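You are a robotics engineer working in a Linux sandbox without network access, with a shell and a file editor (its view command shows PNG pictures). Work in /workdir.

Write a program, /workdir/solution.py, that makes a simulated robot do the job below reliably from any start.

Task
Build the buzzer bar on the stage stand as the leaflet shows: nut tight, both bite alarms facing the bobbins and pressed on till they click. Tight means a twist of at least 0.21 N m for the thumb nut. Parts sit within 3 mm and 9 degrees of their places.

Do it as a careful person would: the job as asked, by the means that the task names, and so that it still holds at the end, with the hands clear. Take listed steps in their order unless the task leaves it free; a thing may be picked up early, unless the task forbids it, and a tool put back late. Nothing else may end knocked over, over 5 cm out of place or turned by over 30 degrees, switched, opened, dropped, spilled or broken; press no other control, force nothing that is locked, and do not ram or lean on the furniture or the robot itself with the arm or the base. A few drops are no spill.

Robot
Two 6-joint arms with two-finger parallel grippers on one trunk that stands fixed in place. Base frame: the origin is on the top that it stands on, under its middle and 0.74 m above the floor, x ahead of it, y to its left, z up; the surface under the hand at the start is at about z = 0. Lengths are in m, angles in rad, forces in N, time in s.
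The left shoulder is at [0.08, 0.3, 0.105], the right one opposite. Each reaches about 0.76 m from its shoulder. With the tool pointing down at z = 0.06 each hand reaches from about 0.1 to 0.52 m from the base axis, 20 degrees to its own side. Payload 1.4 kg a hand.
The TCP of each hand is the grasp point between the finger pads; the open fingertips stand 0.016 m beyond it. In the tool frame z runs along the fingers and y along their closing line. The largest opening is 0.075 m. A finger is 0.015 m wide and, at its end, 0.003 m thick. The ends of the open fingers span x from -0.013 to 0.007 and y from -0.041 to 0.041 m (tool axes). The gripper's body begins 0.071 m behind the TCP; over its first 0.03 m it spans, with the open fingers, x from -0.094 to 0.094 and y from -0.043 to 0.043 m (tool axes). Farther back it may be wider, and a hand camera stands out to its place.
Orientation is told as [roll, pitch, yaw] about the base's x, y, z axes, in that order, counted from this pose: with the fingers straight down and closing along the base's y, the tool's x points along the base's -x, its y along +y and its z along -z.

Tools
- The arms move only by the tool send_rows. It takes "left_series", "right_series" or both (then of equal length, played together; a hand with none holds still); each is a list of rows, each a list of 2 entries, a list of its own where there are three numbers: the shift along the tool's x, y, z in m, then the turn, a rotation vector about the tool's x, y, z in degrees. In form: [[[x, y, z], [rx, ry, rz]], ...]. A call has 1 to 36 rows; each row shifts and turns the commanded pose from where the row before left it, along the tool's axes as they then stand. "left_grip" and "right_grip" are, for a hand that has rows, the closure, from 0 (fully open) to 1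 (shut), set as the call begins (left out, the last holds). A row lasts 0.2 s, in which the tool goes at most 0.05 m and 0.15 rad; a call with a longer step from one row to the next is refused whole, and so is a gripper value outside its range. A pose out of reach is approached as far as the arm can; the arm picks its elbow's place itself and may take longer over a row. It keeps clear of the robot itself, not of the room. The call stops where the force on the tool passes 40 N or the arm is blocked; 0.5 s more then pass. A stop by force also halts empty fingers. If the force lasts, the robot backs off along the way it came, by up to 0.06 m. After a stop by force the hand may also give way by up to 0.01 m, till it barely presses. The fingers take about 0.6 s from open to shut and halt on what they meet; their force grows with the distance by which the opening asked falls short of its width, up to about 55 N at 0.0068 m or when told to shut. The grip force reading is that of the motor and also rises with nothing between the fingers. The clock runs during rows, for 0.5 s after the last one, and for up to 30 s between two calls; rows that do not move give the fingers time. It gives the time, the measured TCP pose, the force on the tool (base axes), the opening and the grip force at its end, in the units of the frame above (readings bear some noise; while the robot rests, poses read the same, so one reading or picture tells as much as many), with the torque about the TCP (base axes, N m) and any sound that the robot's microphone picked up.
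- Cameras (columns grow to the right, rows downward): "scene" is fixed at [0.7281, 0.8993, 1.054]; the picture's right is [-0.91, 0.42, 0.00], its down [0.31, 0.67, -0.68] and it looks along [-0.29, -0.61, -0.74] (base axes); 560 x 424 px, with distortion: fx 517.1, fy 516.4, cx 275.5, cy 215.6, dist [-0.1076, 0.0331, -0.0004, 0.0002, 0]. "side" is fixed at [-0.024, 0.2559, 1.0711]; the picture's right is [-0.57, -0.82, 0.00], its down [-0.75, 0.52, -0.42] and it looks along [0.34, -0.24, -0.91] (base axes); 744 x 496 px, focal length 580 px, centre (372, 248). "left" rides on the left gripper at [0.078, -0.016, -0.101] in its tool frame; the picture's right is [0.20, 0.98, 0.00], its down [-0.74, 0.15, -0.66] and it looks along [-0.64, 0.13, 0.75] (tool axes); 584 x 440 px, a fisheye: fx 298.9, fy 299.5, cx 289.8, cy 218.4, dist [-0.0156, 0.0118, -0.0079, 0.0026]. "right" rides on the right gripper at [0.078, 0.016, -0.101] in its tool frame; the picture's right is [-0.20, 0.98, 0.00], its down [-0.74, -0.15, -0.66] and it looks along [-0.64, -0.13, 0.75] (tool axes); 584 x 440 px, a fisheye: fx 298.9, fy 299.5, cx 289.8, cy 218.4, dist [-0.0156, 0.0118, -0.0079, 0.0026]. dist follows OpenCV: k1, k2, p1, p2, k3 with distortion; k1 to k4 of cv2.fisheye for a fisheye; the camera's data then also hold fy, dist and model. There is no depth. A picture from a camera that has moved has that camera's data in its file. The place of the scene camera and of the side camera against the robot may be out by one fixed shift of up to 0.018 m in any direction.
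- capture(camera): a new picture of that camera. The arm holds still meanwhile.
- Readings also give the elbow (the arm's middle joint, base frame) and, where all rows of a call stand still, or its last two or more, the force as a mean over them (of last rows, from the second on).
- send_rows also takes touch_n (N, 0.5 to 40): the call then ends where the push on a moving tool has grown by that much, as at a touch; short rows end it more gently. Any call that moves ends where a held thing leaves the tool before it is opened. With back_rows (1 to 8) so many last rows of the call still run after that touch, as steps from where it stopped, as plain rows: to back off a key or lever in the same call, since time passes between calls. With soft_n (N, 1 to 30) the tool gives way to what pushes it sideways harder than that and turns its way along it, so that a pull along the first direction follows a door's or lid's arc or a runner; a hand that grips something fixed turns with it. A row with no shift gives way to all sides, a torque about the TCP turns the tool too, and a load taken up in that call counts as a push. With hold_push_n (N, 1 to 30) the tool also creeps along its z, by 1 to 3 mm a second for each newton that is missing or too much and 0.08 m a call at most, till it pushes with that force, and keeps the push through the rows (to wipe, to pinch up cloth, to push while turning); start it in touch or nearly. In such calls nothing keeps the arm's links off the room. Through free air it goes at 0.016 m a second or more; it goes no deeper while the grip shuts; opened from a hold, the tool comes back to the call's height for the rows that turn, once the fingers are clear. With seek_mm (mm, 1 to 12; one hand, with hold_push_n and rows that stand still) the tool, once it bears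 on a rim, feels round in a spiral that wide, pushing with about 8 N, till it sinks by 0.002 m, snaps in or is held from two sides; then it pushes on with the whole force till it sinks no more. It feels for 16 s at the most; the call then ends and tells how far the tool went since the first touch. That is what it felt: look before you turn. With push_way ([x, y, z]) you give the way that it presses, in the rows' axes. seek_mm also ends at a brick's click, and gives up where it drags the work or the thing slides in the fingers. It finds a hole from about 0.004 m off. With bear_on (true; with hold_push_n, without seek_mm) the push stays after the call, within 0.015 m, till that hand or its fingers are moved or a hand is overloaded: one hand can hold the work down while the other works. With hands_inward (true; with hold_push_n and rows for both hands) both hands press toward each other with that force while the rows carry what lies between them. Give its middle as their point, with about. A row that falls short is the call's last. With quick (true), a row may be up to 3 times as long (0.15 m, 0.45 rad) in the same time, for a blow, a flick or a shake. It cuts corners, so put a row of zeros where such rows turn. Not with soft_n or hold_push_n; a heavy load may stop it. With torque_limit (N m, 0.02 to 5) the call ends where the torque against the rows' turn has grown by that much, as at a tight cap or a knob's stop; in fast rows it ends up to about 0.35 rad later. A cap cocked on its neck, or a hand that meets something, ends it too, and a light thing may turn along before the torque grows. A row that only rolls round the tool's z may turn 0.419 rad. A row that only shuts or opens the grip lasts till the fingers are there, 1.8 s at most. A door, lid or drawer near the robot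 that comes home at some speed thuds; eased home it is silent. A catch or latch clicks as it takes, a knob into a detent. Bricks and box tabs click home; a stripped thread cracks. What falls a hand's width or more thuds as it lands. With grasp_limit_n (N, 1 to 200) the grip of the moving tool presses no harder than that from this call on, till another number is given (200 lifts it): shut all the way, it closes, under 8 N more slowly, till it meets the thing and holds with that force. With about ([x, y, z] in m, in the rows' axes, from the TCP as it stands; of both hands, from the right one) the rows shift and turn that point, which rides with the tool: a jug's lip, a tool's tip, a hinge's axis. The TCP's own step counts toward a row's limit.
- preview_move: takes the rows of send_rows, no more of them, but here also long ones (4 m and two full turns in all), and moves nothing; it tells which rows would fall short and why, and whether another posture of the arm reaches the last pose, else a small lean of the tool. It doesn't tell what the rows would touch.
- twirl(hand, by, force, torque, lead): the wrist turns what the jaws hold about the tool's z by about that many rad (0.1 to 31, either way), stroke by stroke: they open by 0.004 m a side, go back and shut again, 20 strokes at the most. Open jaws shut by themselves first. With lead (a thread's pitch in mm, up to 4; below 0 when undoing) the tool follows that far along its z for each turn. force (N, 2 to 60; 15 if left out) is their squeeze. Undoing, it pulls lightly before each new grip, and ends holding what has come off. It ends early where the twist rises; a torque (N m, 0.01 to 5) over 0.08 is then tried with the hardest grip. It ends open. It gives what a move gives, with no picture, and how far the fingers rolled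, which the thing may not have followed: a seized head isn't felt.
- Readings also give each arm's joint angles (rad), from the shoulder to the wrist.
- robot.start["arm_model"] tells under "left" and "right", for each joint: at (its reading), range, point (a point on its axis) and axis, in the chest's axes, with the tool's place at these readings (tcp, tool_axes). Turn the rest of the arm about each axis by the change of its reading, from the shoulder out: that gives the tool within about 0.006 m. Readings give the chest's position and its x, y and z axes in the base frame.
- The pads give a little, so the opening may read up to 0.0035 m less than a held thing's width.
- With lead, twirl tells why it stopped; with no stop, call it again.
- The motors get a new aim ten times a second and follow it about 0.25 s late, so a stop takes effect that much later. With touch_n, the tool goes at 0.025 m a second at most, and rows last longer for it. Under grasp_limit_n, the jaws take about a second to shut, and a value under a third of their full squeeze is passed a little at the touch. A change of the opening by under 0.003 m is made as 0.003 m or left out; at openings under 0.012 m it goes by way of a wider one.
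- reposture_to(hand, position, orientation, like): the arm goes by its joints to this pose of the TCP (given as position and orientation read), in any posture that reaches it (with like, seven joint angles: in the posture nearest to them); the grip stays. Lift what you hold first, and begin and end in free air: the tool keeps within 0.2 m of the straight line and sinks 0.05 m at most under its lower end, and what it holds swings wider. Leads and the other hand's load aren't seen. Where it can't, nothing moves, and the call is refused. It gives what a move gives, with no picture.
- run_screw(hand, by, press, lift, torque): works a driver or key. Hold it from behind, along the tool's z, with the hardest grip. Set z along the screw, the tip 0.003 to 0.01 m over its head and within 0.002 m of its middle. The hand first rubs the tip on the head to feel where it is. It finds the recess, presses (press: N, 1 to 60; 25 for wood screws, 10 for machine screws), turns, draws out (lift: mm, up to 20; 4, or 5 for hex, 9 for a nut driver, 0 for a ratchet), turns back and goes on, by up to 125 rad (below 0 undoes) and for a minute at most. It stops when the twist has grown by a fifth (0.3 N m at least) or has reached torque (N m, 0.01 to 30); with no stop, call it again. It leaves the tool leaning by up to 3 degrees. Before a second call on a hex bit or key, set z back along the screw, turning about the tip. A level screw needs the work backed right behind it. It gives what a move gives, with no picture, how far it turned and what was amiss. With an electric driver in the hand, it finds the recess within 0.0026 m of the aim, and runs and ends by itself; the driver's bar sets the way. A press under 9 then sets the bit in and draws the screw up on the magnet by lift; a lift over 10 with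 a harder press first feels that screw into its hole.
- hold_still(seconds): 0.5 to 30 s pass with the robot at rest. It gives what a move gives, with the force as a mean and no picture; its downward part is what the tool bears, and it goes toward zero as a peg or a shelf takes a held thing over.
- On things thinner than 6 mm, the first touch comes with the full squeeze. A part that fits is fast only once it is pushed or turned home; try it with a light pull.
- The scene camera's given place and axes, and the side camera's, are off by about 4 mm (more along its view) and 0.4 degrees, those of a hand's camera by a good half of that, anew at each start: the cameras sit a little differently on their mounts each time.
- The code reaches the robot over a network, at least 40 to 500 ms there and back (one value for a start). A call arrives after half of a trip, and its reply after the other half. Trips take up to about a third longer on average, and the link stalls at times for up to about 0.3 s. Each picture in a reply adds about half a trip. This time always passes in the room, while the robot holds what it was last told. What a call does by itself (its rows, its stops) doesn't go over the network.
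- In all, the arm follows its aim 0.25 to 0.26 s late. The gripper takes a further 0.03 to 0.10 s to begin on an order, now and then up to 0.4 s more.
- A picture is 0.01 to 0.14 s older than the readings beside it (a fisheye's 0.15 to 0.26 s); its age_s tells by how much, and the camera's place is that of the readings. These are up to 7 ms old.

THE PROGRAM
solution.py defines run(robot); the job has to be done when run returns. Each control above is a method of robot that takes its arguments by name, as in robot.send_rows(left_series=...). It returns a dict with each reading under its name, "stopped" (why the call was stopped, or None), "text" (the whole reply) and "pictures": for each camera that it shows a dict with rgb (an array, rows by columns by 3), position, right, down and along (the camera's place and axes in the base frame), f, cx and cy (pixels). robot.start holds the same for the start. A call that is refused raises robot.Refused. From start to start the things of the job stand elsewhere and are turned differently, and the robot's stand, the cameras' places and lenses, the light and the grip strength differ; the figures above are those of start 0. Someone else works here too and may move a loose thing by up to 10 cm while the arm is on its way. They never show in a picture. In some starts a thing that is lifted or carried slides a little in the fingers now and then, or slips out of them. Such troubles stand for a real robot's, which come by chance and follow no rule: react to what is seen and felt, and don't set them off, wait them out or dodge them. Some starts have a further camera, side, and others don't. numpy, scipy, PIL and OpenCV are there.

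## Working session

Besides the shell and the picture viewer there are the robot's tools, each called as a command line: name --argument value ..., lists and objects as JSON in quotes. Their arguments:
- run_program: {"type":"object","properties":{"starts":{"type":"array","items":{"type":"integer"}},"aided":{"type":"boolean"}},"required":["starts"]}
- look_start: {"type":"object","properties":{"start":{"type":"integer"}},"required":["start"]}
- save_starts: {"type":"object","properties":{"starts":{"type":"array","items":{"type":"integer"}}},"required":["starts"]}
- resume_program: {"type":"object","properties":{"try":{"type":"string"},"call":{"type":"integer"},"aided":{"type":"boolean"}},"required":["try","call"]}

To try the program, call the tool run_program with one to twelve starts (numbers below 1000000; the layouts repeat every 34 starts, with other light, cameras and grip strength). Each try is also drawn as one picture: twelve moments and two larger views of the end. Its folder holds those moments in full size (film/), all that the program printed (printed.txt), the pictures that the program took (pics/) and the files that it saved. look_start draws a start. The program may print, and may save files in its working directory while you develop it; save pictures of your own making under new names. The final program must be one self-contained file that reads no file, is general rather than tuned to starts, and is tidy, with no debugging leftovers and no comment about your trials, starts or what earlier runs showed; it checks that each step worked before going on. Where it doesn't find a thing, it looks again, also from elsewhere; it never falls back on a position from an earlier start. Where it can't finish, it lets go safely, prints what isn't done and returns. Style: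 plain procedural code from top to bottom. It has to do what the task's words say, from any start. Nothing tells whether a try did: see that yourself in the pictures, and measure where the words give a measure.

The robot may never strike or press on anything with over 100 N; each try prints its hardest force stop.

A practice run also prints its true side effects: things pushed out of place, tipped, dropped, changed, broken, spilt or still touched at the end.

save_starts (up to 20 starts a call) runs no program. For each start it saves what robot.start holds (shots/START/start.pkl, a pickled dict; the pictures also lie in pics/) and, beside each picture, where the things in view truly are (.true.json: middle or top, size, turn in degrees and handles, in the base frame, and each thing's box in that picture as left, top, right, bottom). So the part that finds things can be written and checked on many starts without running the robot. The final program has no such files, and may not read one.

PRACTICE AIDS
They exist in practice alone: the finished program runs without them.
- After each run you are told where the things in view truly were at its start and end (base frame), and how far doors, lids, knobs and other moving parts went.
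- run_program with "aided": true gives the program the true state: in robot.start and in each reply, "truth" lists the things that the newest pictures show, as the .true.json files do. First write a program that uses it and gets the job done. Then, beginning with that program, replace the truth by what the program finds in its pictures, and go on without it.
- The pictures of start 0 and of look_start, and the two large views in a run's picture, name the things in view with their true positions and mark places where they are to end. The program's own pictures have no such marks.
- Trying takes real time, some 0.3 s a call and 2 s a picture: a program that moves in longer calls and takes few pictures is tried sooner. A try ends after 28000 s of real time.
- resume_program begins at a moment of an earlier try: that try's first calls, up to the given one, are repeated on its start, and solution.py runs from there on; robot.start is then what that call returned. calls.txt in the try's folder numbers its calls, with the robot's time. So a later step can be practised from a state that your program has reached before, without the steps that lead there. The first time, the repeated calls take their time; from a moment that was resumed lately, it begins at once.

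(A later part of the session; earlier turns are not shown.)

```bash
cd /workdir; cat src/i_find.py src/j_grips.py src/k_steps.py
```

```text
# ---------------------------------------------------------------- finding things whose place is not known

BEARINGS = 16
ELEVATIONS = np.array([25, 42, 60, 80]) * DEG
INSIDE, AROUND = 44, 28


def likenesses(name, rest):
    """From each of many directions: points that show on a thing lying this way, points just round it, and their paints."""
    sort = KINDS[name]
    if ("likeness", rest) not in sort:
        shape, pose, rng, sets = sort["shape"], sort["rests"][rest], np.random.default_rng(0), []
        middle = carry(pose, [shape["centre"]])[0]
        grid = np.linspace(-1, 1, 64) * (1.1 * shape["size"] + 0.008)
        flat = np.stack(np.meshgrid(grid, grid), -1).reshape(-1, 2)
        for elevation, bearing in itertools.product(ELEVATIONS, np.arange(BEARINGS) * 2 * math.pi / BEARINGS):
            axes = (rot_z(bearing) @ rot_y(-elevation))[:3, :3]
            eye = middle + axes[:, 0] * (0.3 + shape["size"])
            rays = unit(middle + flat @ axes[:, 1:].T - eye)
            depth, paint, _ = cast([(shape, pose)], eye, rays)
            away, (rows, columns) = distance_transform_edt(paint.reshape(64, 64) == 0, grid[1] - grid[0], return_indices=True)
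            depth = depth.reshape(64, 64)[rows, columns].ravel()
            chance = (paint > 0) * np.bincount(paint)[paint] ** -0.5
            ring = np.flatnonzero(np.abs(away.ravel() - 0.003 - 0.06 * shape["size"]) < 0.035 * shape["size"] + 0.001)
            order = np.argsort(paint, kind="stable")
            chosen = order[np.searchsorted(np.cumsum(chance[order]) / chance.sum(), (np.arange(INSIDE) + 0.5) / INSIDE)]
            chosen = np.r_[chosen, rng.choice(ring, AROUND, replace=False)]
            sets.append(np.c_[eye + rays[chosen] * depth[chosen, None], paint[chosen]])
        sort["likeness", rest] = np.array(sets, np.float32)
    return sort["likeness", rest]


def likeness_for(sets, eye, places):
    """For a thing at each of some places (x, y, yaw), the set of points for the direction that it is seen from."""
    toward = eye[:2] - places[:, :2]
    bearing = np.round((np.arctan2(toward[:, 1], toward[:, 0]) - places[:, 2]) * BEARINGS / (2 * math.pi)).astype(int)
    elevation = np.abs(np.arctan2(eye[2] - sets[..., 2].mean(), np.hypot(*toward.T))[:, None] - ELEVATIONS).argmin(1)
    return sets[elevation * BEARINGS + bearing % BEARINGS]


def rate_places(view, camera, sets, clues, places):
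    points = likeness_for(sets, camera[:3, 3], places)
    poses = rot_z(places[:, 2])
    poses[:, :2, 3] = places[:, :2]
    pixels = project(view["picture"], carry((inv(camera) @ poses).astype(np.float32), points[..., :3]))
    columns, rows = np.moveaxis(np.clip(pixels + 0.5, 0, np.array(clues.shape[:0:-1]) - 1).astype(int), -1, 0)
    marks = clues[points[..., 3].astype(int), rows, columns]
    return 0.62 * marks[:, :INSIDE].mean(1) + 0.38 * marks[:, INSIDE:].mean(1)


def on_bench(places, name):
    reach = np.min([np.linalg.norm(places[:, :2] - arm_base(hand)[:2], axis=1) for hand in HANDS], axis=0)
    if name == "leaflet":
        return (reach < 0.8) & (places[:, 0] > 0.3) & (np.sin(places[:, 2]) < -0.2)
    return (reach < 0.72) & (places[:, 0] > -0.04) & (np.abs(places[:, 1]) < 0.72)


def candidates(world, view, clues, name, rest):
    """The most likely places (x, y, yaw) of a sort of thing in a picture, from random tries that are then refined."""
    rng, camera, sets, size = world["rng"], camera_of(view["arm"]), likenesses(name, rest), KINDS[name]["shape"]["size"]
    tries = []
    for paint in np.unique(sets[..., :INSIDE, 3]).astype(int):
        marked = cv2.blur(np.float32(clues[paint] > 0.5), (31, 31))
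        rows, columns = np.nonzero((clues[paint] > 0.5) & view["bench"])
        if len(rows):
            chance = 1 / (marked[rows, columns] + 0.05) ** 1.5
            some = rng.choice(len(rows), min(6000 if name == "arm" else 1500, 40 * len(rows)), p=chance / chance.sum())
            ways = rays_of(view["picture"], np.c_[columns[some], rows[some]].astype(float)) @ camera[:3, :3].T
            points = sets[:, :INSIDE][sets[:, :INSIDE, 3] == paint]
            points, yaws = points[rng.integers(len(points), size=len(some))], rng.uniform(-math.pi, math.pi, len(some))
            hits = camera[:3, 3] + ways * ((points[:, 2] - camera[2, 3]) / np.minimum(ways[:, 2], -1e-3))[:, None]
            tries.append(np.c_[hits[:, :2] - np.einsum("nij,nj->ni", rot_z(yaws)[:, :2, :2], points[:, :2]), yaws])
    places = np.vstack(tries + [np.zeros((0, 3))])
    for scale, keep in ((0.16, 24), (0.09, 12), (0.05, 6), (0.03, 4), (0, 4)):
        places = places[on_bench(places, name)]
        if not len(places):
            return []
        marks, best = rate_places(view, camera, sets, clues, places), []
        for k in np.argsort(-marks)[:300]:
            apart = np.linalg.norm(places[best, :2] - places[k, :2], axis=1) / size
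            apart += np.abs(wrap(places[best, 2] - places[k, 2], 2 * math.pi / KINDS[name]["turns"]))
            if len(best) < keep and (apart > 0.7).all():
                best.append(k)
        found = [(marks[k], places[k]) for k in best]
        jitter = rng.normal(size=(len(best), 50, 3)) * [scale * size, scale * size, 2 * scale]
        places = (places[best, None] + jitter * (np.arange(50) > 0)[:, None]).reshape(-1, 3)
    return found


def lay(world, thing, rest, place, twist, eye, spread):
    """Sets a thing on the table at a place (x, y, yaw). It shares the doubt of a frame, as seen from an eye."""
    pose = level(*place[:2], 0, place[2]) @ thing["rests"][rest]
    foot = shift(*carry(pose, [thing["shape"]["centre"]])[0])
    slide = adjoint(inv(foot)) @ twist
    ray = foot[:3, 3] - eye
    slide[:3] -= np.outer(ray / ray[2], slide[2])
    slide[3:5] = 0
    lean = (2.5 * MM, 6 * DEG) if rest else (0.2 * MM, 0.3 * DEG)
    put(world, thing, pose, np.array([spread, spread, lean[0], lean[1], lean[1] / 2, 7 * DEG]), foot @ rot_z(place[2]),
        adjoint(foot) @ slide)


def try_place(world, view, name, rest, place):
    """Fits the model at a likely place, with the spare thing of the filter standing in for it."""
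    probe = world["probe"]
    probe.update(KINDS[name])
    lay(world, probe, rest, place, view["twist"], camera_of(view["arm"])[:3, 3], 0.002 + 0.06 * probe["shape"]["size"])
    return sight(world, view, probe)


def clues_left(world, view):
    """The evidence for each paint in the pixels that neither the robot nor a known thing accounts for."""
    camera = camera_of(view["arm"])
    taken = np.uint8(view["free"] < 1)
    for shape, pose in others_before(world, camera, None):
        for corners in carry(pose, shape["corners"]):
            if corners[:, 2].min() > 0:
                edges = (corners[:, None] + np.linspace(0, 1, 5)[:, None, None, None] * (corners - corners[:, None])).reshape(-1, 3)
                cv2.fillConvexPoly(taken, cv2.convexHull(np.int32(project(view["picture"], edges))), 1)
    ways = pixel_rays(view["picture"], 4) @ camera[:3, :3].T
    ground = camera[:2, 3] + ways[..., :2] * (camera[2, 3] / np.maximum(-ways[..., 2:], 1e-3))
    near = np.uint8(np.linalg.norm(ground - [0.36, 0.05], axis=-1) < 0.7)
    view["bench"] = cv2.resize(near, taken.shape[::-1], interpolation=cv2.INTER_NEAREST) > 0
    return evidence(view) * (cv2.dilate(taken, np.ones((3, 3))) == 0)


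def clear_sight(name, mark, fit):
    """Whether a fit is good enough to tell a thing from scratch."""
    sort = KINDS[name]
    if fit is None or fit["seen"] < 0.65 or (fit["colour"] < 0.2 and np.isin(sort["shape"]["paint"], (RED, BLUE)).any()):
        return False
    return fit["share"] - sort["clear"] + 0.3 * min(mark - 0.55, 0.2) + 0.3 * min(fit["agreement"] - 0.5, 0) > 0


def overlaps(world, shape, pose):
    bodies = [(thing["shape"], pose_of(world, thing), 0.0) for thing in world["things"] if thing["sure"]]
    return gaps(shape, pose[None], hulls(bodies + [(FIXTURES, np.eye(4), 0.0)]))[0] < -0.008


def best_offer(world, view, clues, name):
    """The way of lying and the place that show a thing of this sort most clearly in a picture, if any does."""
    offers, sort = [], KINDS[name]
    for rest in range(len(sort["rests"])):
        for mark, place in candidates(world, view, clues, name, rest):
            fit = try_place(world, view, name, rest, place) if mark > 0.33 else None
            if clear_sight(name, mark, fit) and not overlaps(world, sort["shape"], camera_of(view["arm"]) @ fit["pose"]):
                offers.append((mark + fit["share"], rest, place, fit, world["probe"]["pose"], world["cov"].copy()))
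    return max(offers, key=lambda offer: offer[0], default=None)


def discover(world, view):
    """Looks in a picture for the things whose place is unknown or in doubt, the large ones first."""
    probe, clues = world["probe"], None
    for name in KINDS:
        lost = [thing for thing in named(world, name) if not thing["sure"] and not thing["holder"]]
        while lost:
            clues = clues_left(world, view) if clues is None else clues
            offer = best_offer(world, view, clues, name)
            if offer is None:
                break
            _, rest, place, fit, probe["pose"], world["cov"] = offer
            learn(world, *fit["lesson"])
            lost.sort(key=lambda thing: 0.15 if thing["pose"] is None else np.linalg.norm(thing["pose"][:2, 3] - place[:2]))
            thing, clues = lost.pop(0), None
            put(world, thing, probe["pose"], np.zeros(6), np.eye(4), twist_of(world, probe))
            thing.update(sights=worth_of(fit), last=world["looks"])
            LOG("found", name, rest, place, offer[0], fit)


def worth_of(fit):
    """How much a sight counts toward being certain of a thing."""
    return fit["seen"] * min(1.0, (0.28 / np.linalg.norm(fit["pose"][:3, 3])) ** 2)


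def merit_of(thing, fit):
    """Above zero for a clear sight, far below where the thing is not there."""
    return fit["share"] - thing["clear"] + 0.4 * min(fit["agreement"] - 0.4, 0) + min(fit["colour"], 0)


def follow_thing(world, view, thing):
    """Checks a thing in a picture that should show it. One that has shifted a little is given more play."""
    part, size = showing(world, view, thing)
    fit = sight(world, view, thing) if part > 0.15 and size > 12 else None
    if fit is None:
        return
    fixed = thing["name"] in ("leaflet", "stand") and thing["sights"] > 3
    if thing["sure"] and not fixed and part > 0.4 and (merit_of(thing, fit) < -0.12 or np.linalg.norm(fit["step"]) > 4.5):
        cov = world["cov"].copy()
        loosen(world, thing, *play_of(thing, 2.5))
        wider = sight(world, view, thing)
        if wider and merit_of(thing, wider) > max(merit_of(thing, fit) + 0.05 * (np.linalg.norm(fit["step"]) < 4.5), -0.1):
            LOG("   shifted", thing["name"], fit)
            fit = wider
        else:
            world["cov"] = cov
    merit = merit_of(thing, fit)
    if merit > (-0.15 if thing["sure"] else 0) and (part > 0.25 or thing["sights"] > 2):
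        learn(world, *fit["lesson"])
        thing.update(sure=True, sights=thing["sights"] + worth_of(fit), last=world["looks"])
    elif part > 0.6 and fit["seen"] > 0.6 and fit["length"] > 40 and merit < (-0.3 if thing["sights"] > 2 else -0.15):
        thing["sure"] = bool(fixed or thing["holder"] or thing["seat"])
    LOG("   seen" if merit > -0.15 else "   vague", thing["name"], thing["sure"], part, size, merit, fit)


def play_of(thing, scale):
    """How far, along and about which axes, a thing can shift where it is: in the fingers, on a post or on the table."""
    if thing["holder"]:
        return scale * np.r_[np.array([1.5, 0.2, 1.5]) * MM, np.array([0.6, 4, 0.6]) * DEG], shift(0, 0, 0.008)
    if thing["seat"]:
        return scale * np.r_[np.array([0.15, 0.15, 0.15]) * MM, np.array([0.3, 0.3, 1]) * DEG], thing["pose"]
    return scale * np.r_[np.array([1.5, 1.5, 0.05]) * MM, np.array([0.1, 0.1, 3]) * DEG], shift(*thing["pose"][:3, 3])


def look(world, arm):
    """Takes a picture, checks all the things that it should show, and looks in it for those that are missing."""
    view = snap(world, arm)
    world["looks"] += 1
    LOG("look", world["looks"], arm["hand"])
    if arm["opening"] > OPEN - 0.001 and arm["checks"] < 5:
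        check_fingers(world, view)
        arm["checks"] += 1
    for thing in sorted(world["things"], key=lambda thing: -thing["sights"]):
        if thing["pose"] is not None:
            follow_thing(world, view, thing)
    discover(world, view)
    LOGVIEW(world, view)


def just_seen(world, thing):
    return thing["last"] == world["looks"]


def chances(world, missing):
    """For each cell of the table, how likely it is that one of the missing things lies there."""
    stand, leaflet = named(world, "stand")[0], named(world, "leaflet")[0]
    odds = 1.0 * (np.linalg.norm(CELLS[:, :2] - [0.34, 0.06], axis=1) < 0.45)
    if leaflet["sure"]:
        x, y, _ = carry(inv(leaflet["pose"]), CELLS).T
        across, depth = (0.48, 0.62) if stand["sure"] else (0.35, 0.5)
        x = x - (inv(leaflet["pose"]) @ stand["pose"])[0, 3] if stand["sure"] else x
        odds = np.exp(-(x / across) ** 4 - (y / depth) ** 8) * ((y < -0.11) | ((y < 0) & (np.abs(x) > 0.22)))
    odds = odds * on_bench(CELLS, "stand")
    return sum(odds if thing["pose"] is None else
               0.1 * odds + 3 * np.exp(-(np.linalg.norm(CELLS[:, :2] - thing["pose"][:2, 3], axis=1) / 0.12) ** 4) for thing in missing)


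def survey(world, wanted, views):
    """Looks from place after place till the wanted things are found and each is seen well. Tells whether they are."""
    seen, arms = np.zeros(len(CELLS)), [arm for arm in world["arms"].values() if not arm["load"]]
    for count in range(views):
        missing = [thing for thing in wanted if not thing["sure"]]
        vague = [thing for thing in wanted if thing["sure"] and thing["sights"] < 1.5 and thing["name"] != "leaflet"]
        distances = (0.27, 0.4) if count < 9 and any(thing["pose"] is None for thing in missing) else (0.2, 0.3)
        if missing and not (vague and count > 6 and count % 3 == 0):
            odds = chances(world, missing)
            arm = go_look(world, arms, CELLS, lambda sharp: np.maximum(sharp - seen, 0) * odds, distances)
        elif vague:
            middles = np.array([carry(thing["pose"], [thing["shape"]["centre"]])[0] for thing in vague])
            arm = go_look(world, arms, middles, lambda sharp: sharp ** 2, (0.22, 0.3))
        else:
            break
        if arm:
            look(world, arm)
            camera = camera_of(arm)
            sharp = sharpness(world, arm, camera[None], CELLS, distances[0])[0] * unhidden(world, arm, camera, CELLS)
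            seen = 0.95 * (seen + (1 - seen) * sharp)
    return all(thing["sure"] for thing in wanted)


# ---------------------------------------------------------------- ways to hold the things

def grips(point, width, yaws, pitches, effort, seats=True, depth=3, askew=((0, 0),)):
    """Tool poses in a thing's frame that pinch it at a point (mm), from above or pitched about the closing line,
    which lies along y at yaw 0. The point lies at a depth past the TCP, or as deep as the table lets it.
    Askew grips are off the square by turns about the tool's x and z. Grips that don't seat only bring a thing nearer."""
    found = []
    for yaw, pitch, (lean, twist) in itertools.product(*(np.array(angles) * DEG for angles in (yaws, pitches, askew))):
        sin, cos = math.sin(pitch), math.cos(pitch)
        low = 16 - (point[2] - 1.2 - 5.3 * abs(sin)) / cos if cos > 0.3 else 0
        pad = shift(-5 * sin * MM * (low > depth), 0, -max(low, depth) * MM)
        found.append(dict(pose=level(*np.array(point) * MM, yaw) @ rot_y(-pitch) @ DOWN @ rot_x(lean) @ rot_z(twist) @ pad,
                          width=width * MM * (1 + 0.4 * math.hypot(lean, twist)), seats=seats, askew=math.hypot(lean, twist),
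                          effort=effort + (1.0 if low > depth else 0.6) * sin ** 2 + 6 * math.hypot(lean, twist)))
    return found


def all_grips():
    leaning, round_about, across = range(-45, 46, 5), range(-140, 141, 7), (90, 270)
    bar = grips((0, 0, 6.4), 28.6, (0, 180), leaning, 0)
    for s in (-1, 1):
        bar += grips((85 * s, -30, 30), 9.8, across, leaning[::2], 1.5, False)
        bar += grips((40 * s, -12.4, 6.4), 12.8, (-27.7 * s, 180 - 27.7 * s), leaning[::2], 0.5, False)
    arm = grips((0, 0, 3.4), 25.6, across, leaning, 0) + grips((0, -30, 3.4), 9.4, across, leaning[::2], 0.5, False)
    arm += grips((0, -58, 3.4), 18.8, [y + a for y in across for a in (-45, -22, 0, 22, 45)], leaning[::2], 0.8, False)
    ears = [grip for z in (40, 65, 90) for grip in grips((0, 24, z), 41.2, across, range(-56, 57, 7), z / 200)]
    for s in (-1, 1):
        ears += grips((18 * s, 24, 80), 5.2, (0, 180), range(-56, 57, 14), 1.5, False)
    alarm = [grip for z in (28, 40, 52) for grip in grips((0, 0, z), 41.4, across, round_about, abs(z - 40) / 100)]
    alarm += [grip for z in (24, 40, 56) for grip in grips((0, 6, z), 41.4, across, round_about[::2], 0.5, False, 10)]
    alarm += grips((0, 2, 7), 21.4, across, round_about[::2], 1.2, False, 10)
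    alarm += grips((0, 5, 40), 41.4, across, range(-135, 136, 15), 0.3, False, 10,
                   [(a * k, b * k) for a in (-12, 0, 12) for b in (-12, 0, 12) for k in (1, 1.8) if a or b])
    bobbin = grips((0, 0, 17), 19.2, (0,), round_about, 0)
    return {"bar": bar, "arm": arm, "ears": ears, "nut": grips((0, 0, 6.5), 29.4, (0,), leaning, 0),
            "red alarm": alarm, "blue alarm": alarm, "red bobbin": bobbin, "blue bobbin": bobbin}


GRIPS = all_grips()
STAND_OFF = 0.04
LIFT = 0.02
REGRIP = 1.2
SITE = model([block("table", -125, 125, -115, 45, 0, 100, edges=False)])
SLACKS = (0.022, 0.014, 0.009)


def twins(thing, poses):
    return poses[..., None, :, :] @ rot_z(np.arange(thing["turns"]) * 2 * math.pi / thing["turns"])


def backed(tools, distance):
    """Tool poses drawn back from a grip, half along the fingers and half upward."""
    out = tools.copy()
    out[..., :3, 3] += distance * unit(UP - tools[..., :3, 2])
    return out


def lifted(poses, height):
    return shift(0, 0, height) @ poses


def strains(arm, thing, choice, poses, rise):
    """How hard it is for an arm to hold a thing, to lift it by so much and to draw back empty:
    for each of some poses that differ only in place and yaw, for each of their twins, and for each of a choice of grips."""
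    tools = twins(thing, poses)[:, :, None] @ np.array([grip["pose"] for grip in choice])
    first, costs = tools[0].reshape(-1, 4, 4), np.full(tools.shape[:3], np.inf)
    lowest = np.min([heights(FINGERS[1], first), heights(PALMS[arm["hand"]], first) - 0.008], axis=0)
    open_to = np.broadcast_to((lowest > -0.001).reshape(tools.shape[1:3]), costs.shape)
    tools = tools[open_to]
    margin = np.min([joints_to(arm, at)[1] for at in (tools, backed(tools, STAND_OFF), lifted(tools, rise))], axis=0)
    costs[open_to] = np.where(margin > 0.05, 0.03 / np.maximum(margin - 0.02, 0.01), np.inf)
    return costs


def elbow_room(arm, others, thing, pose, grip, rise):
    """The room round a hand that takes or leaves a thing at a pose, and the opening that leaves the most.
    What lies just under the fingertips only has to stay untouched."""
    tool = pose @ grip["pose"]
    around = joined(others, hulls([(thing["shape"], lifted(pose, 0.005), -0.005)]))
    empty = joints_to(arm, np.array([tool] + [backed(lifted(tool, 0.005), d) for d in np.linspace(0, STAND_OFF, 4)]))[0]
    full = joints_to(arm, np.array([tool, lifted(tool, 0.005), lifted(tool, rise / 2), lifted(tool, rise)]))[0]

    def least(q, scene, opening):
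        spare = room(arm, q, scene, opening, floor=np.r_[0.001, [FAR] * (len(q) - 1)])
        return spare[1:].min() if spare[0] > (-0.002 if thing["holder"] else 0.0003) else -1

    best = (-1, OPEN)
    for slack in SLACKS:
        if slack / 2 + 0.004 > best[0]:
            best = max(best, (min(least(empty, around, grip["width"] + slack), slack / 2 + 0.004), grip["width"] + slack))
    return best[0] > 0 and min(best[0], least(full, others, grip["width"])), best[1]


def holds(world, thing, pose, rise, seating=False, more=()):
    """For each arm and grip, or for those that hold it now, the best way to hold a thing at a pose or at one of its twins."""
    found, arms, choice = [], list(world["arms"].values()), GRIPS[thing["name"]]
    if thing["holder"]:
        arms = [world["arms"][thing["holder"]]]
        choice = [dict(arms[0]["grip"], pose=inv(thing["pose"]), effort=0)]
    for arm in arms:
        others = scene_for(world, arm, [thing], other_arm=False, more=more)
        for grip, costs in zip(choice, strains(arm, thing, choice, pose[None], rise)[0].T):
            best = dict(cost=np.inf, arm=arm, grip=grip)
            for k in np.argsort(costs)[:12]:
                if costs[k] < best["cost"] - 0.25 and (grip["seats"] or not seating):
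                    spare, opening = elbow_room(arm, others, thing, twins(thing, pose)[k], grip, rise)
                    cost = costs[k] + 0.002 / (spare - 0.001) - 0.14 if spare > 0.002 else np.inf
                    if cost < best["cost"]:
                        best.update(cost=cost, pose=twins(thing, pose)[k], opening=opening)
            found.append(best)
    return found


def costs_of(found):
    return np.array([hold["cost"] + hold["grip"]["effort"] / 2 for hold in found])


def free_places(world, thing, rest):
    """Random poses in which a thing would rest on the table near the stand, well clear of all else."""
    rng, count = world["rng"], 900 if thing["turns"] == 1 else 150
    poses = rot_z(rng.uniform(-math.pi, math.pi, count))
    spots = np.c_[rng.uniform(-0.33, 0.33, count), rng.uniform(-0.25, 0.1, count), np.zeros(count)]
    poses[:, :2, 3] = carry(named(world, "stand")[0]["pose"], spots)[:, :2]
    poses = poses @ thing["rests"][rest]
    scene = scene_for(world, world["arms"]["left"], [thing], False, [(SITE, named(world, "stand")[0]["pose"], 0.0)])
    return poses[(gaps(thing["shape"], poses, scene) > 0.03) & (poses[:, 0, 3] > 0.1)]


def plan_for(world, thing, goal, rise, aside=False):
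    """The next move on a thing's way to its seat: straight there, or to a place where it can be gripped anew.
    Gives how to take it, how to leave it, and whether that is at the seat."""
    takes, leaves = holds(world, thing, thing["pose"], LIFT), holds(world, thing, goal, rise, True)
    before, after = costs_of(takes), costs_of(leaves)
    if aside:
        after = np.minimum(after, 5)
    k = np.argmin(before + after)
    bound = np.inf if aside else before[k] + after[k]
    best = (takes[k], leaves[k], True) if bound < np.inf else None
    if bound < REGRIP + 0.8:
        return best
    places = [free_places(world, thing, rest) for rest in range(thing["steady"])]
    there = np.vstack([np.hstack([strains(arm, thing, GRIPS[thing["name"]], poses, LIFT).min(1) for arm in world["arms"].values()])
                       for poses in places if len(poses)]) + [hold["grip"]["effort"] / 2 for hold in takes]
    holding = after
    for _ in range(3):
        onward = (there + holding).min(1) + REGRIP
        holding = np.minimum(after, (there + onward[:, None]).min(0))
    totals, places = (there + before).min(1) + onward, np.vstack(places)
    for p in np.argsort(totals)[:8]:
        if totals[p] < bound - 0.3:
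            drops = holds(world, thing, places[p], LIFT)
            first, second = before + costs_of(drops), holding + costs_of(drops)
            k = np.argmin(first)
            if first[k] + second.min() + REGRIP < bound:
                bound, best = first[k] + second.min() + REGRIP, (takes[k], drops[k], False)
    return best


# ---------------------------------------------------------------- the leaflet's steps
# Each: the part, the step whose part bears it, its place on that part (mm), and how far above it the post ends.

STEPS = [
    ("bar", None, (0, 0, 61.5), 29.5),
    ("nut", None, (0, 0, 74.4), 16.6),
    ("arm", 0, (-85, -30, 13), 30.7),
    ("arm", 0, (85, -30, 13), 30.7),
    ("ears", 0, (-85, -30, 20), 23.7),
    ("ears", 0, (85, -30, 20), 23.7),
    ("red alarm", 0, (-85, -30, 27), 16.7),
    ("blue alarm", 0, (85, -30, 27), 16.7),
    ("red bobbin", 2, (0, -58, 7), 20.4),
    ("blue bobbin", 3, (0, -58, 7), 20.4),
]
HOVER = 0.014
```

```bash
cd /workdir; cat src/l_work.py; cat dev/harness.py dev/core.py dev/aid.py dev/hand0.py dev/view.py dev/replay.py
```

```text
# ---------------------------------------------------------------- picking up and putting down

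SQUEEZE = 35


def rename_twin(world, thing, pose):
    """Takes a twin of a thing's pose as its pose."""
    put(world, thing, pose, np.zeros(6), pose, twist_of(world, thing))


def aim_error(arm, tool):
    step = to_step(inv(tool_of(arm)) @ tool)
    return np.linalg.norm(step[:3]) + 0.03 * np.linalg.norm(step[3:])


def attach(world, arm, thing, grip):
    """Notes that a thing is in a hand, where the closing fingers have centred it and, as far as they can, squared it."""
    tool = tool_of(arm)
    follows = adjoint(inv(tool)) @ (twist_of(world, thing) - arm_twist(world, arm, tool_of))
    off = to_step(inv(tool) @ thing["pose"] @ grip["pose"]) * [1, 0, 1, 0, 1, 0]
    spread = np.r_[np.array([0.8, 0.4, 0.6]) * MM, np.array([1.0, 1.5, 1.5]) * DEG] + grip["askew"] * np.array([0.005] * 3 + [0.6, 0.2, 0.6])
    put(world, thing, from_step(off) @ inv(grip["pose"]), spread, shift(0, 0, 0.008), follows, arm["hand"])
    arm.update(load=thing, grip=grip, held=arm["opening"])


def lose(world, arm):
    """Notes that the thing in a hand has left it for somewhere below."""
    thing = arm["load"]
    pose = pose_of(world, thing)
    put(world, thing, level(*pose[:2, 3], 0, yaw_of(pose)), np.r_[[0.005] * 2, 0.0002, 0.005, 0.005, 0.2], shift(*pose[:2, 3]))
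    thing.update(sure=False, sights=0)
    arm["load"] = None
    LOG("LOST", thing["name"])


def holding(world, arm):
    if arm["load"] and arm["opening"] < 0.6 * arm["held"]:
        lose(world, arm)
    return arm["load"] is not None


def look_at_load(world, arm, play=1.0):
    """Looks how a thing sits in the hand, where it may have slid. Tells whether it was seen there."""
    thing = arm["load"]
    if not holding(world, arm):
        return False
    loosen(world, thing, *play_of(thing, play))
    look(world, arm)
    return just_seen(world, thing)


def pick_up(world, thing, hold):
    """Takes a thing from the table, checking its place on the way. Tells whether it is lifted in the hand."""
    arm, grip = hold["arm"], hold["grip"]
    rename_twin(world, thing, hold["pose"])
    planned = thing["pose"] @ grip["pose"]
    LOG("PICK", thing["name"], arm["hand"], hold["cost"], hold["opening"], grip["askew"], to_step(grip["pose"]), planned[:3, 3])
    if not go(world, arm, joints_to(arm, backed(planned, STAND_OFF))[0], min(hold["opening"], OPEN)):
        return False
    for distance in (0.016, 0.006):
        look(world, arm)
        tool = thing["pose"] @ grip["pose"]
        change = to_step(inv(planned) @ tool)
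        if not just_seen(world, thing):
            thing.update(sights=min(thing["sights"], 1))
        if not just_seen(world, thing) or np.linalg.norm(change[:3]) > 0.008 or np.linalg.norm(change[3:]) > 0.2:
            LOG("pick: not there", change)
            return False
        if not glide(world, arm, backed(tool, distance), 1.0, 0.008):
            return False
    for trim in (0.8, 0.6, 0.6):
        if trim == 0.8 or aim_error(arm, tool) > 0.0012:
            glide(world, arm, tool, trim)
    LOG("at grip", to_step(inv(tool) @ tool_of(arm)) * 1000, world["reply"][arm["hand"] + "_ft_force"])
    if aim_error(arm, tool) < 0.004:
        send(world, arm, [], 0.0, grasp_limit_n=SQUEEZE)
        LOG("closed", arm["opening"] * 1000, grip["width"] * 1000, world["reply"][arm["hand"] + "_finger_force"])
        if -0.0045 - 0.02 * grip["askew"] < arm["opening"] - grip["width"] < 0.004 + 0.02 * grip["askew"] and arm["opening"] > 0.001:
            attach(world, arm, thing, grip)
            look(world, arm)
            glide(world, arm, lifted(tool, LIFT))
            return holding(world, arm)
    let_go(world, arm, hold["opening"])
    loosen(world, thing, *play_of(thing, 3))
    return False


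def let_go(world, arm, opening):
    """Opens a hand and draws it back."""
    tool = tool_of(arm)
    send(world, arm, [], min(opening, OPEN))
    arm["load"] = None
    return glide(world, arm, backed(tool, STAND_OFF), pace=0.008, rest=2)


def anywhere(world, arm):
    """A way to leave the thing in a hand on the table, as near as can be."""
    thing = arm["load"]
    places = np.vstack([free_places(world, thing, rest) for rest in range(thing["steady"])])
    now = pose_of(world, thing)
    turn = np.array([np.linalg.norm(to_step(inv(now) @ place)[3:]) for place in places])
    for k in np.argsort(np.linalg.norm(places[:, :2, 3] - now[:2, 3], axis=1) + 0.1 * turn)[:150]:
        hold = holds(world, thing, places[k], LIFT)[0]
        if hold["cost"] < 0.6:
            return hold
    return None


def put_down(world, arm, place=None):
    """Sets the thing in a hand on the table, at a given pose if it can. Tells whether the hand is empty."""
    thing = arm["load"]
    for attempt in range(4):
        hold = holds(world, thing, place, LIFT)[0] if place is not None and not attempt else None
        hold = hold if hold and hold["cost"] < np.inf else anywhere(world, arm)
        LOG("PUT", thing["name"], hold and hold["pose"][:3, 3])
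        if hold and go(world, arm, joints_to(arm, lifted(hold["pose"], LIFT) @ inv(thing["pose"]))[0]):
            look_at_load(world, arm)
        elif holding(world, arm):
            continue
        if not holding(world, arm):
            return True
        tool = hold["pose"] @ inv(thing["pose"])
        if joints_to(arm, tool)[1] > 0 and glide(world, arm, lifted(tool, 0.006), 1.0):
            glide(world, arm, lifted(tool, -0.0015), 0.8, 0.003)
            if not holding(world, arm):
                return True
            pose = pose_of(world, thing)
            rest = np.argmax([rest[2, :3] @ hold["pose"][2, :3] for rest in thing["rests"][:thing["steady"]]])
            flat = pose @ inv(thing["rests"][rest])
            LOG("down", to_step(inv(hold["pose"]) @ pose) * 1000, world["reply"][arm["hand"] + "_ft_force"])
            lay(world, thing, rest, [*flat[:2, 3], yaw_of(flat)], twist_of(world, thing), pose[:3, 3] + UP, 0.002)
            let_go(world, arm, hold["opening"])
            look(world, arm)
            thing["sights"] = thing["sights"] if just_seen(world, thing) else 0
            return True
    return False


# ---------------------------------------------------------------- fitting a part on its post

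def seat_of(world, step):
    return step["on"]["pose"] @ shift(*step["at"])


def off_seat(world, step, thing):
    """The shift and turn from a part's seat to the part."""
    return to_step(inv(seat_of(world, step)) @ pose_of(world, thing))


def tool_over(world, step, thing, height, wiggle=np.zeros(6)):
    return seat_of(world, step) @ shift(0, 0, height) @ from_step(wiggle) @ inv(thing["pose"])


def line_up(world, arm, step):
    """Brings the hole of the part in a hand just over the end of its post."""
    thing, top = arm["load"], step["top"]
    for height, play in ((0.007, 1.0), (0.003, 0.3)):
        if not look_at_load(world, arm, play) or not glide(world, arm, tool_over(world, step, thing, top + height), 1.0, rest=2):
            return False
        LOG("lined", off_seat(world, step, thing) * 1000)
    if not look_at_load(world, arm, 0.1):
        return False
    for _ in range(5):
        glide(world, arm, tool_over(world, step, thing, top + 0.0015), 0.6)
        off = off_seat(world, step, thing)
        LOG("lined", off * 1000)
        if np.hypot(*off[:2]) < 0.0007:
            break
    return True


def lower(world, arm, step, heights, most):
    """Lowers a part through heights over its seat till it lags by the most allowed. Tells how high it got."""
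    thing = arm["load"]
    for height in heights:
        moved_on = glide(world, arm, tool_over(world, step, thing, height), pace=0.0025, rest=0)
        if not holding(world, arm):
            return np.inf
        off = off_seat(world, step, thing)
        LOG("lower", height * 1000, off * 1000, world["reply"][arm["hand"] + "_ft_force"], world["reply"].get("sound"))
        if not moved_on or off[2] - height > most:
            break
    return off[2]


def slide_on(world, arm, step):
    """Slides the part in a hand down its post, and wiggles it where it sticks. Tells how high over its seat it ends."""
    thing, height = arm["load"], step["top"] + 0.0015
    for attempt in range(3):
        height = lower(world, arm, step, np.r_[np.arange(height - 0.005, 0.001, -0.004), -0.001], 0.003)
        if height < step["stop"] + 0.0015 or height == np.inf:
            break
        for a in np.arange(9) * math.pi / 4:
            wiggle = np.r_[math.cos(a) * 0.001, math.sin(a) * 0.001, 0, 0, 0, math.sin(2 * a) * 0.035] * (1 + attempt / 2) * (a < 6)
            glide(world, arm, tool_over(world, step, thing, height - 0.003, wiggle), rest=0)
            if not holding(world, arm):
                return np.inf
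            LOG("wiggle", off_seat(world, step, thing) * 1000, world["reply"][arm["hand"] + "_ft_force"])
            if off_seat(world, step, thing)[2] < height - 0.002:
                break
        height = off_seat(world, step, thing)[2]
    return height


def note_seated(world, step, thing):
    spread = np.r_[np.array([0.3, 0.3, 0.4]) * MM, np.array([0.7, 0.7, 2.0]) * DEG]
    put(world, thing, seat_of(world, step), spread, seat_of(world, step), twist_of(world, step["on"]))
    thing["seat"] = step


def fit_on(world, arm, step):
    """Puts the part in a hand on its post and lets go. Tells whether it got there; if not, the hand may still hold it."""
    thing = arm["load"]
    hold = holds(world, thing, seat_of(world, step), step["top"] + HOVER)[0]
    LOG("FIT", thing["name"], hold["cost"])
    if hold["cost"] == np.inf:
        return False
    twin = inv(hold["pose"]) @ seat_of(world, step)
    follows = adjoint(inv(tool_of(arm))) @ (twist_of(world, thing) - arm_twist(world, arm, tool_of))
    put(world, thing, thing["pose"] @ twin, np.zeros(6), np.eye(4), follows, arm["hand"])
    for part in world["things"]:
        if part["seat"]:
            loosen(world, part, *play_of(part, 0.5))
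    if not go(world, arm, joints_to(arm, tool_over(world, step, thing, step["top"] + HOVER))[0]):
        return False
    for attempt in range(3):
        if not line_up(world, arm, step):
            return False
        MARK(world, "lined")
        if thing["name"] == "nut":
            return run_nut(world, arm, step, hold["opening"])
        height = slide_on(world, arm, step)
        if height < step["stop"] + 0.002 and (not step["stop"] or press_home(world, arm, step)):
            note_seated(world, step, thing)
            let_go(world, arm, hold["opening"])
            look(world, arm)
            return True
        if not holding(world, arm):
            return False
        glide(world, arm, tool_over(world, step, thing, step["top"] + HOVER), rest=2)
    return False


def press_home(world, arm, step):
    thing = arm["load"]
    for depth in np.arange(0.002, 0.016, 0.0025):
        glide(world, arm, tool_over(world, step, thing, -depth), rest=2)
        LOG("press", depth, off_seat(world, step, thing) * 1000, world["reply"]["text"].split("chest axes")[-1], world["reply"][arm["hand"] + "_ft_force"])
        if "click" in world["reply"]["text"]:
            break
    glide(world, arm, tool_over(world, step, thing, 0))
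    return True


def run_nut(world, arm, step, opening):
    thing = arm["load"]
    lower(world, arm, step, np.arange(step["top"] - 0.003, -0.002, -0.003), 0.003)
    MARK(world, "nut on")
    note_seated(world, step, thing)
    let_go(world, arm, opening)
    look(world, arm)
    return True


# ---------------------------------------------------------------- the job

def loose_parts(world):
    return [thing for thing in world["things"] if thing["name"] in GRIPS and not thing["seat"] and not thing["holder"]]


def carry_out(world, thing, plan, step):
    """Does one planned move. Tells whether it seated the part."""
    take, leave, seating = plan
    arm = take["arm"]
    make_way(world, arm, [hold["pose"] @ hold["grip"]["pose"] for hold in (take, leave)])
    if pick_up(world, thing, take) and seating and fit_on(world, arm, step):
        return True
    if holding(world, arm):
        put_down(world, arm, None if seating else leave["pose"])
    return False


def move_aside(world, thing, steps):
    step = next(step for step in steps if step["part"] is thing)
    for _ in range(3):
        if not survey(world, [thing], 20):
            return False
        before = thing["pose"][:2, 3]
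        plan = plan_for(world, thing, step["nominal"], step["top"] + HOVER, aside=True)
        if plan is None:
            return False
        carry_out(world, thing, plan, step)
        if np.linalg.norm(thing["pose"][:2, 3] - plan[1]["pose"][:2, 3]) < 0.02:
            return True
    return False


def unblock(world, thing, step, steps):
    """Moves aside the loose part that is most in the way of taking a thing or of seating it."""
    stuck = np.isinf(costs_of(holds(world, thing, thing["pose"], LIFT)).min())
    pose, rise = (thing["pose"], LIFT) if stuck else (step["nominal"], step["top"] + HOVER)
    offers = []
    for other in loose_parts(world):
        if other is not thing and other["pose"] is not None and np.linalg.norm(other["pose"][:2, 3] - pose[:2, 3]) < 0.22:
            apart = np.linalg.norm(other["pose"][:2, 3] - pose[:2, 3])
            without = dict(world, things=[t for t in world["things"] if t is not other])
            offers.append((min(costs_of(holds(without, thing, pose, rise, not stuck)).min(), 5) + apart, other))
    return any(move_aside(world, other, steps) for _, other in sorted(offers, key=lambda offer: offer[0])[:2])


def assign_parts(world):
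    """The leaflet's steps with the parts that they take, of a pair each to the nearer side."""
    stand, leaflet = named(world, "stand")[0], named(world, "leaflet")[0]
    if (inv(stand["pose"]) @ leaflet["pose"])[1, 3] < 0:
        rename_twin(world, stand, stand["pose"] @ rot_z(math.pi))
    steps = []
    for name, on, at, top in STEPS:
        free = [thing for thing in named(world, name) if not any(thing is step["part"] for step in steps)]
        part = min(free, key=lambda thing: 0 if thing["pose"] is None else (inv(stand["pose"]) @ thing["pose"])[0, 3])
        at = np.array(at) * MM
        steps.append(dict(part=part, on=stand if on is None else steps[on]["part"], at=at, top=top * MM,
                          stop=0.004 * ("alarm" in name), nominal=(stand["pose"] if on is None else steps[on]["nominal"]) @ shift(*at)))
    return steps


def clear_site(world, steps):
    """Moves aside the parts that the growing set would hem in, or that would be in the way of its building."""
    for number, step in enumerate(steps[1:], 1):
        thing = step["part"]
        built = [(earlier["part"]["shape"], earlier["nominal"], 0.0) for earlier in steps[:number]]
        if thing["sure"] and np.linalg.norm(thing["pose"][:2, 3] - steps[0]["nominal"][:2, 3]) < 0.25:
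            now, later = (costs_of(holds(world, thing, thing["pose"], LIFT, more=more)).min() for more in ((), built))
            in_way = gaps(thing["shape"], thing["pose"][None], hulls(built))[0] < 0.012
            LOG("site", thing["name"], now, later, in_way)
            if (in_way or later > min(now + 0.7, 3)) and not move_aside(world, thing, steps):
                unblock(world, thing, step, steps)
                move_aside(world, thing, steps)


def do_step(world, step, steps):
    thing = step["part"]
    for _ in range(10):
        if not survey(world, [thing], 30):
            return False
        plan = plan_for(world, thing, seat_of(world, step), step["top"] + HOVER)
        if plan is None:
            LOG("no plan", thing["name"])
            if not unblock(world, thing, step, steps):
                return False
        elif carry_out(world, thing, plan, step):
            return True
        if thing["holder"]:
            return False
    return False


def get_ready(world):
    for arm in world["arms"].values():
        rise(world, arm)
    for arm in world["arms"].values():
        look(world, arm)
    survey(world, world["things"], 12)
    return survey(world, [thing for thing in world["things"] if thing["name"] != "peg block"], 30)
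# dev only: logging, checkpoints, comparison with the truth
import sys,os; sys.path.insert(0,'/workdir/dev')
import core
from core import *
from aid import truths
class Counted:
    def __init__(s,robot,n=0): s.r=robot; s.n=n; s.start=robot.start; s.Refused=robot.Refused; s.truth=None
    def __getattr__(s,k):
        f=getattr(s.r,k)
        def g(**a):
            s.n+=1; r=f(**a); s.truth=r.get('truth'); return r
        return g
LAST={}
def logview(world,view):
    arm=view['arm']; C=camera_of(arm); os.makedirs('views',exist_ok=True); R=world['robot']
    S=[(t['name'],pose_of(world,t),t['sure'],t['last']==world['looks']) for t in world['things'] if t['pose'] is not None]
    pic=dict(view['picture']); pic['rgb']=cv2.imencode('.png',pic['rgb'])[1]
    pickle.dump(dict(pic=pic,C=C,things=S,truth=R.truth,n=R.n,t=world['reply'].get('t'),hand=arm['hand'],tool=tool_of(arm),opening=arm['opening']),open(f"views/{world['looks']:03d}.pkl",'wb'))
    if R.truth and arm['load']:
        t=arm['load']; T=truths(R.truth); P=pose_of(world,t)
        ref=[x for x in named(world,'bar') if x is not t and x['seat']]
        c=[Q for n,Q in T if n==t['name']]
        if c:
            mid=[t['shape']['centre']]; Q=min(c,key=lambda Q:np.linalg.norm(Q[:3,3]-P[:3,3])); d=carry(P,mid)[0]-carry(Q,mid)[0]
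            B=[Q for n,Q in T if n=='bar']; m=[KINDS['bar']['shape']['centre']]
            e=d-(carry(ref[0]['pose'],m)[0]-carry(B[0],m)[0]) if ref and B else d*np.nan
            LOG('   TRUTH',t['name'],'abs',d*1e3,'rel',e*1e3,'tilt',round(tilt_of(P)/DEG,1),round(tilt_of(Q)/DEG,1),'dyaw',round(wrap(yaw_of(P)-yaw_of(Q))/DEG,1))
def mark(world,name):
    R=world['robot']; os.makedirs('marks',exist_ok=True); LOG('MARK',name,R.n,world['reply'].get('t'))
    strip=lambda t:{k:t.pop(k) for k in list(t) if k in('shape','rests') or isinstance(k,tuple)}
    kept=[strip(t) for t in world['things']+[world['probe']]]
    pickle.dump(dict(world,robot=None,reply={k:v for k,v in world['reply'].items() if k!='pictures'}),open(f'marks/{R.n}.pkl','wb'))
    for t,k in zip(world['things']+[world['probe']],kept): t.update(k)
core.LOGVIEW=logview; core.MARK=mark
def begin(robot):
    LOGF[0]=open('log.txt','w'); return new_world(Counted(robot))
def load(robot,folder,n):
    LOGF[0]=open('log.txt','w'); world=pickle.load(open(f'/workdir/runs/{folder}/marks/{n}.pkl','rb')); world['robot']=Counted(robot,n)
    for t in world['things']+[world['probe']]: t.update(KINDS[t['name']])
    return world
def job(world,upto=99):
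    if 'steps' not in world:
        LOG('READY',get_ready(world)); world['steps']=assign_parts(world); mark(world,'ready')
    if not world.get('cleared'):
        clear_site(world,world['steps']); world['cleared']=True
    for k,step in enumerate(world['steps'][:upto]):
        if step['part']['seat']: continue
        mark(world,f'step {k} {step["part"]["name"]}')
        if not do_step(world,step,world['steps']): print('failed',k); LOG('FAILED',k); return
    mark(world,'end')
import glob as _g,pickle,sys,time,json
LOGF=[None]
def _fmt(a):
    if isinstance(a,dict) and 'share' in a: return '{'+' '.join(f'{k[:3]}={a[k]:.2f}' for k in('share','agreement','colour','seen') if k in a)+f" len={a['length']:.0f} step={np.linalg.norm(a['step']):.1f}"+'}'
    if isinstance(a,(float,np.floating)): return f'{a:.3f}'
    return str(a)
def LOG(*a):
    if LOGF[0]: print(*map(_fmt,a),file=LOGF[0],flush=True)
for _f in sorted(_g.glob('/workdir/src/[a-x]_*.py')): exec(compile(open(_f).read(),_f,'exec'))
np.set_printoptions(precision=3,suppress=True,linewidth=170)
def LOGVIEW(world,view): pass
def MARK(world,name): pass
# helpers that use the practice truth
from core import *
NAME={'buzzer bar':'bar','bobbin arm':'arm','snag ears':'ears','red bobbin':'red bobbin','blue bobbin':'blue bobbin','thumb nut':'nut','red bite alarm':'red alarm','blue bite alarm':'blue alarm','peg block':'peg block','leaflet':'leaflet'}
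def true_pose(t):
    k=NAME[t['name']]; m=KINDS[k]['shape']
    if k=='leaflet': return level(*t['centre'][:2],0,t['yaw']*DEG)
    P=shift(*t['centre'])@rot_z(t['yaw']*DEG)@rot_x(t['tilt']*DEG)@shift(*-m['centre'])
    if t['tilt']==0 and t['foot_top_z'][0]<0.001: P[2,3]=0
    return P
def truths(truth): return [(NAME[t['name']],true_pose(t)) for t in truth if t['name'] in NAME]
def layout(s):
    from data import start_truth
    out=[]
    for n,P in truths(start_truth(s%34)):
        if not any(n==m and np.linalg.norm(P[:3,3]-Q[:3,3])<0.01 for m,Q in out): out.append((n,P))
    return out
from core import *
def finger_solids(side,opening):
    y=opening*500
    rings=[np.array([(x1,side*y,z),(x1,side*(y+t),z),(x0,side*(y+t),z),(x0,side*y,z)]) for z,x0,x1,t in((16,-1,6,2.5),(-12,-24,7,6),(-35,-42,7,15),(-48,-65,7,20),(-56,-100,7,24),(-69,-100,7,24))]
    return [solid('hand',a,b) for a,b in zip(rings,rings[1:])]
def hand_model(opening):
    return model(finger_solids(1,opening)+finger_solids(-1,opening)+[solid('hand',rect(-94,7,-45,45,-90),rect(-94,7,-45,45,-62))])
def draw(im,p,shape,pose,things,warp,col=(0,255,0),sil=False):
    X=carry(pose,shape['at']); v=unit(X)
    f1=((shape['first']@pose[:3,:3].T)*v).sum(1)<0; f2=((shape['second']@pose[:3,:3].T)*v).sum(1)<0
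    ok=np.where((shape['kind']==1)|sil,f1!=f2,f1|f2)
    d=cast([(shape,pose)]+things,np.zeros(3),v)[0]; ok&=d>np.linalg.norm(X,axis=1)-0.0015
    for u in warp(X[ok]): 
        if abs(u).max()<1e4: cv2.circle(im,(int(round(u[0])),int(round(u[1]))),0,col,-1)
def closeup(p,at,half,n=400,up=None,gamma=0.6):
    "virtual pinhole view of camera-frame point; returns image and warp"
    up=np.array([0,1.,0]) if up is None else up
    a=unit(at); r=unit(np.cross(a,up)); d=np.cross(a,r); D=np.linalg.norm(at)
    g=np.linspace(-half,half,n); uv=project(p,at+g[None,:,None]*r+g[:,None,None]*d).astype(np.float32)
    im=(255*(cv2.remap(p['rgb'],uv[...,0],uv[...,1],cv2.INTER_CUBIC)/255.)**gamma).astype(np.uint8)
    return im,lambda X:(np.c_[X@r,X@d]/(X@a)[:,None]*D/half+1)*(n-1)/2
import numpy as np, cv2, json, pickle
def load(p):
    d=json.load(open(p.replace('.png','.json'))); d['rgb']=cv2.imread(p)[:,:,::-1].copy(); return d
def camT(p):
    M=np.eye(4); u,_,v=np.linalg.svd(np.c_[p['right'],p['down'],p['along']]); M[:3,:3]=u@v; M[:3,3]=p['position']; return M
def projc(p,X):
    x,y,z=X[...,0],X[...,1],X[...,2]
    m=p.get('model'); k=p.get('dist'); fy=p.get('fy',p['f'])
    if m=='fisheye':
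        r=np.hypot(x,y)+1e-12; t=np.arctan2(r,z); t2=t*t
        s=t*(1+t2*(k[0]+t2*(k[1]+t2*(k[2]+t2*k[3]))))/r
        a,b=x*s,y*s
    else:
        a,b=x/z,y/z
        if m:
            r2=a*a+b*b; s=1+r2*(k[0]+r2*(k[1]+r2*k[4]))
            a,b=a*s+2*k[2]*a*b+k[3]*(r2+2*a*a), b*s+k[2]*(r2+2*b*b)+2*k[3]*a*b
    return np.stack([p['f']*a+p['cx'],fy*b+p['cy']],-1)
def proj(p,X,C=None):
    C=camT(p) if C is None else C
    return projc(p,(np.asarray(X,float)-C[:3,3])@C[:3,:3])
def look(p,at,half=0.06,n=500,up=(0,0,1),C=None,gamma=1.0):
    C=camT(p) if C is None else C
    at=np.array(at,float); a=at-C[:3,3]; a/=np.linalg.norm(a)
    r=np.cross(a,up); r/=np.linalg.norm(r); d=np.cross(a,r)
    g=np.linspace(-half,half,n); X=at+g[None,:,None]*r+g[:,None,None]*d
    uv=proj(p,X,C).astype(np.float32)
    im=cv2.remap(p['rgb'],uv[...,0],uv[...,1],cv2.INTER_CUBIC)
    return (255*(im/255.)**gamma).astype(np.uint8)
def grid(ims,cols):
    h=max(i.shape[0] for i in ims); w=max(i.shape[1] for i in ims)
    W=np.zeros((h*((len(ims)+cols-1)//cols),w*cols,3),np.uint8)
    for k,i in enumerate(ims): W[(k//cols)*h:(k//cols)*h+i.shape[0],(k%cols)*w:(k%cols)*w+i.shape[1]]=i
    return W
def save(im,name='a'): cv2.imwrite(f'/workdir/pics/{name}.png',np.ascontiguousarray(im[:,:,::-1]))
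from aid import *
from data import *
import types
def surveys():
    for f in sorted(glob.glob('/workdir/runs/007_start*/survey.pkl')):
        s=int(f.split('start')[1].split('/')[0])
        if len(sys.argv)>1 and sys.argv[1].isdigit() and str(s) not in sys.argv[1:]: continue
        st,log=pickle.load(open(f,'rb')); yield s,new_world(types.SimpleNamespace(start=st)),log
def view_of(world,l):
    for h,R in l['reads'].items():
        if h!=l['hand']: note_pose(world,world['arms'][h],R)
    return view_from(world,world['arms'][l['hand']],l['pic'])
def overlay(world,v,k=1.0,things=None):
    im=cv2.resize(v['picture']['rgb'],None,fx=k,fy=k,interpolation=cv2.INTER_CUBIC); C=camera_of(v['arm'])
    for t in things or world['things']:
        if t['pose'] is None: continue
        X=inv(C)@pose_of(world,t)
        if showing(world,v,t)[0]==0: continue
        mk=outline(v,t['shape'],X,[],300)
        for u in (project(v['picture'],carry(X,mk['at']))+.5)*k: cv2.circle(im,(int(u[0]),int(u[1])),0,(0,255,0) if t['sure'] else (255,0,255),-1)
    return im
```

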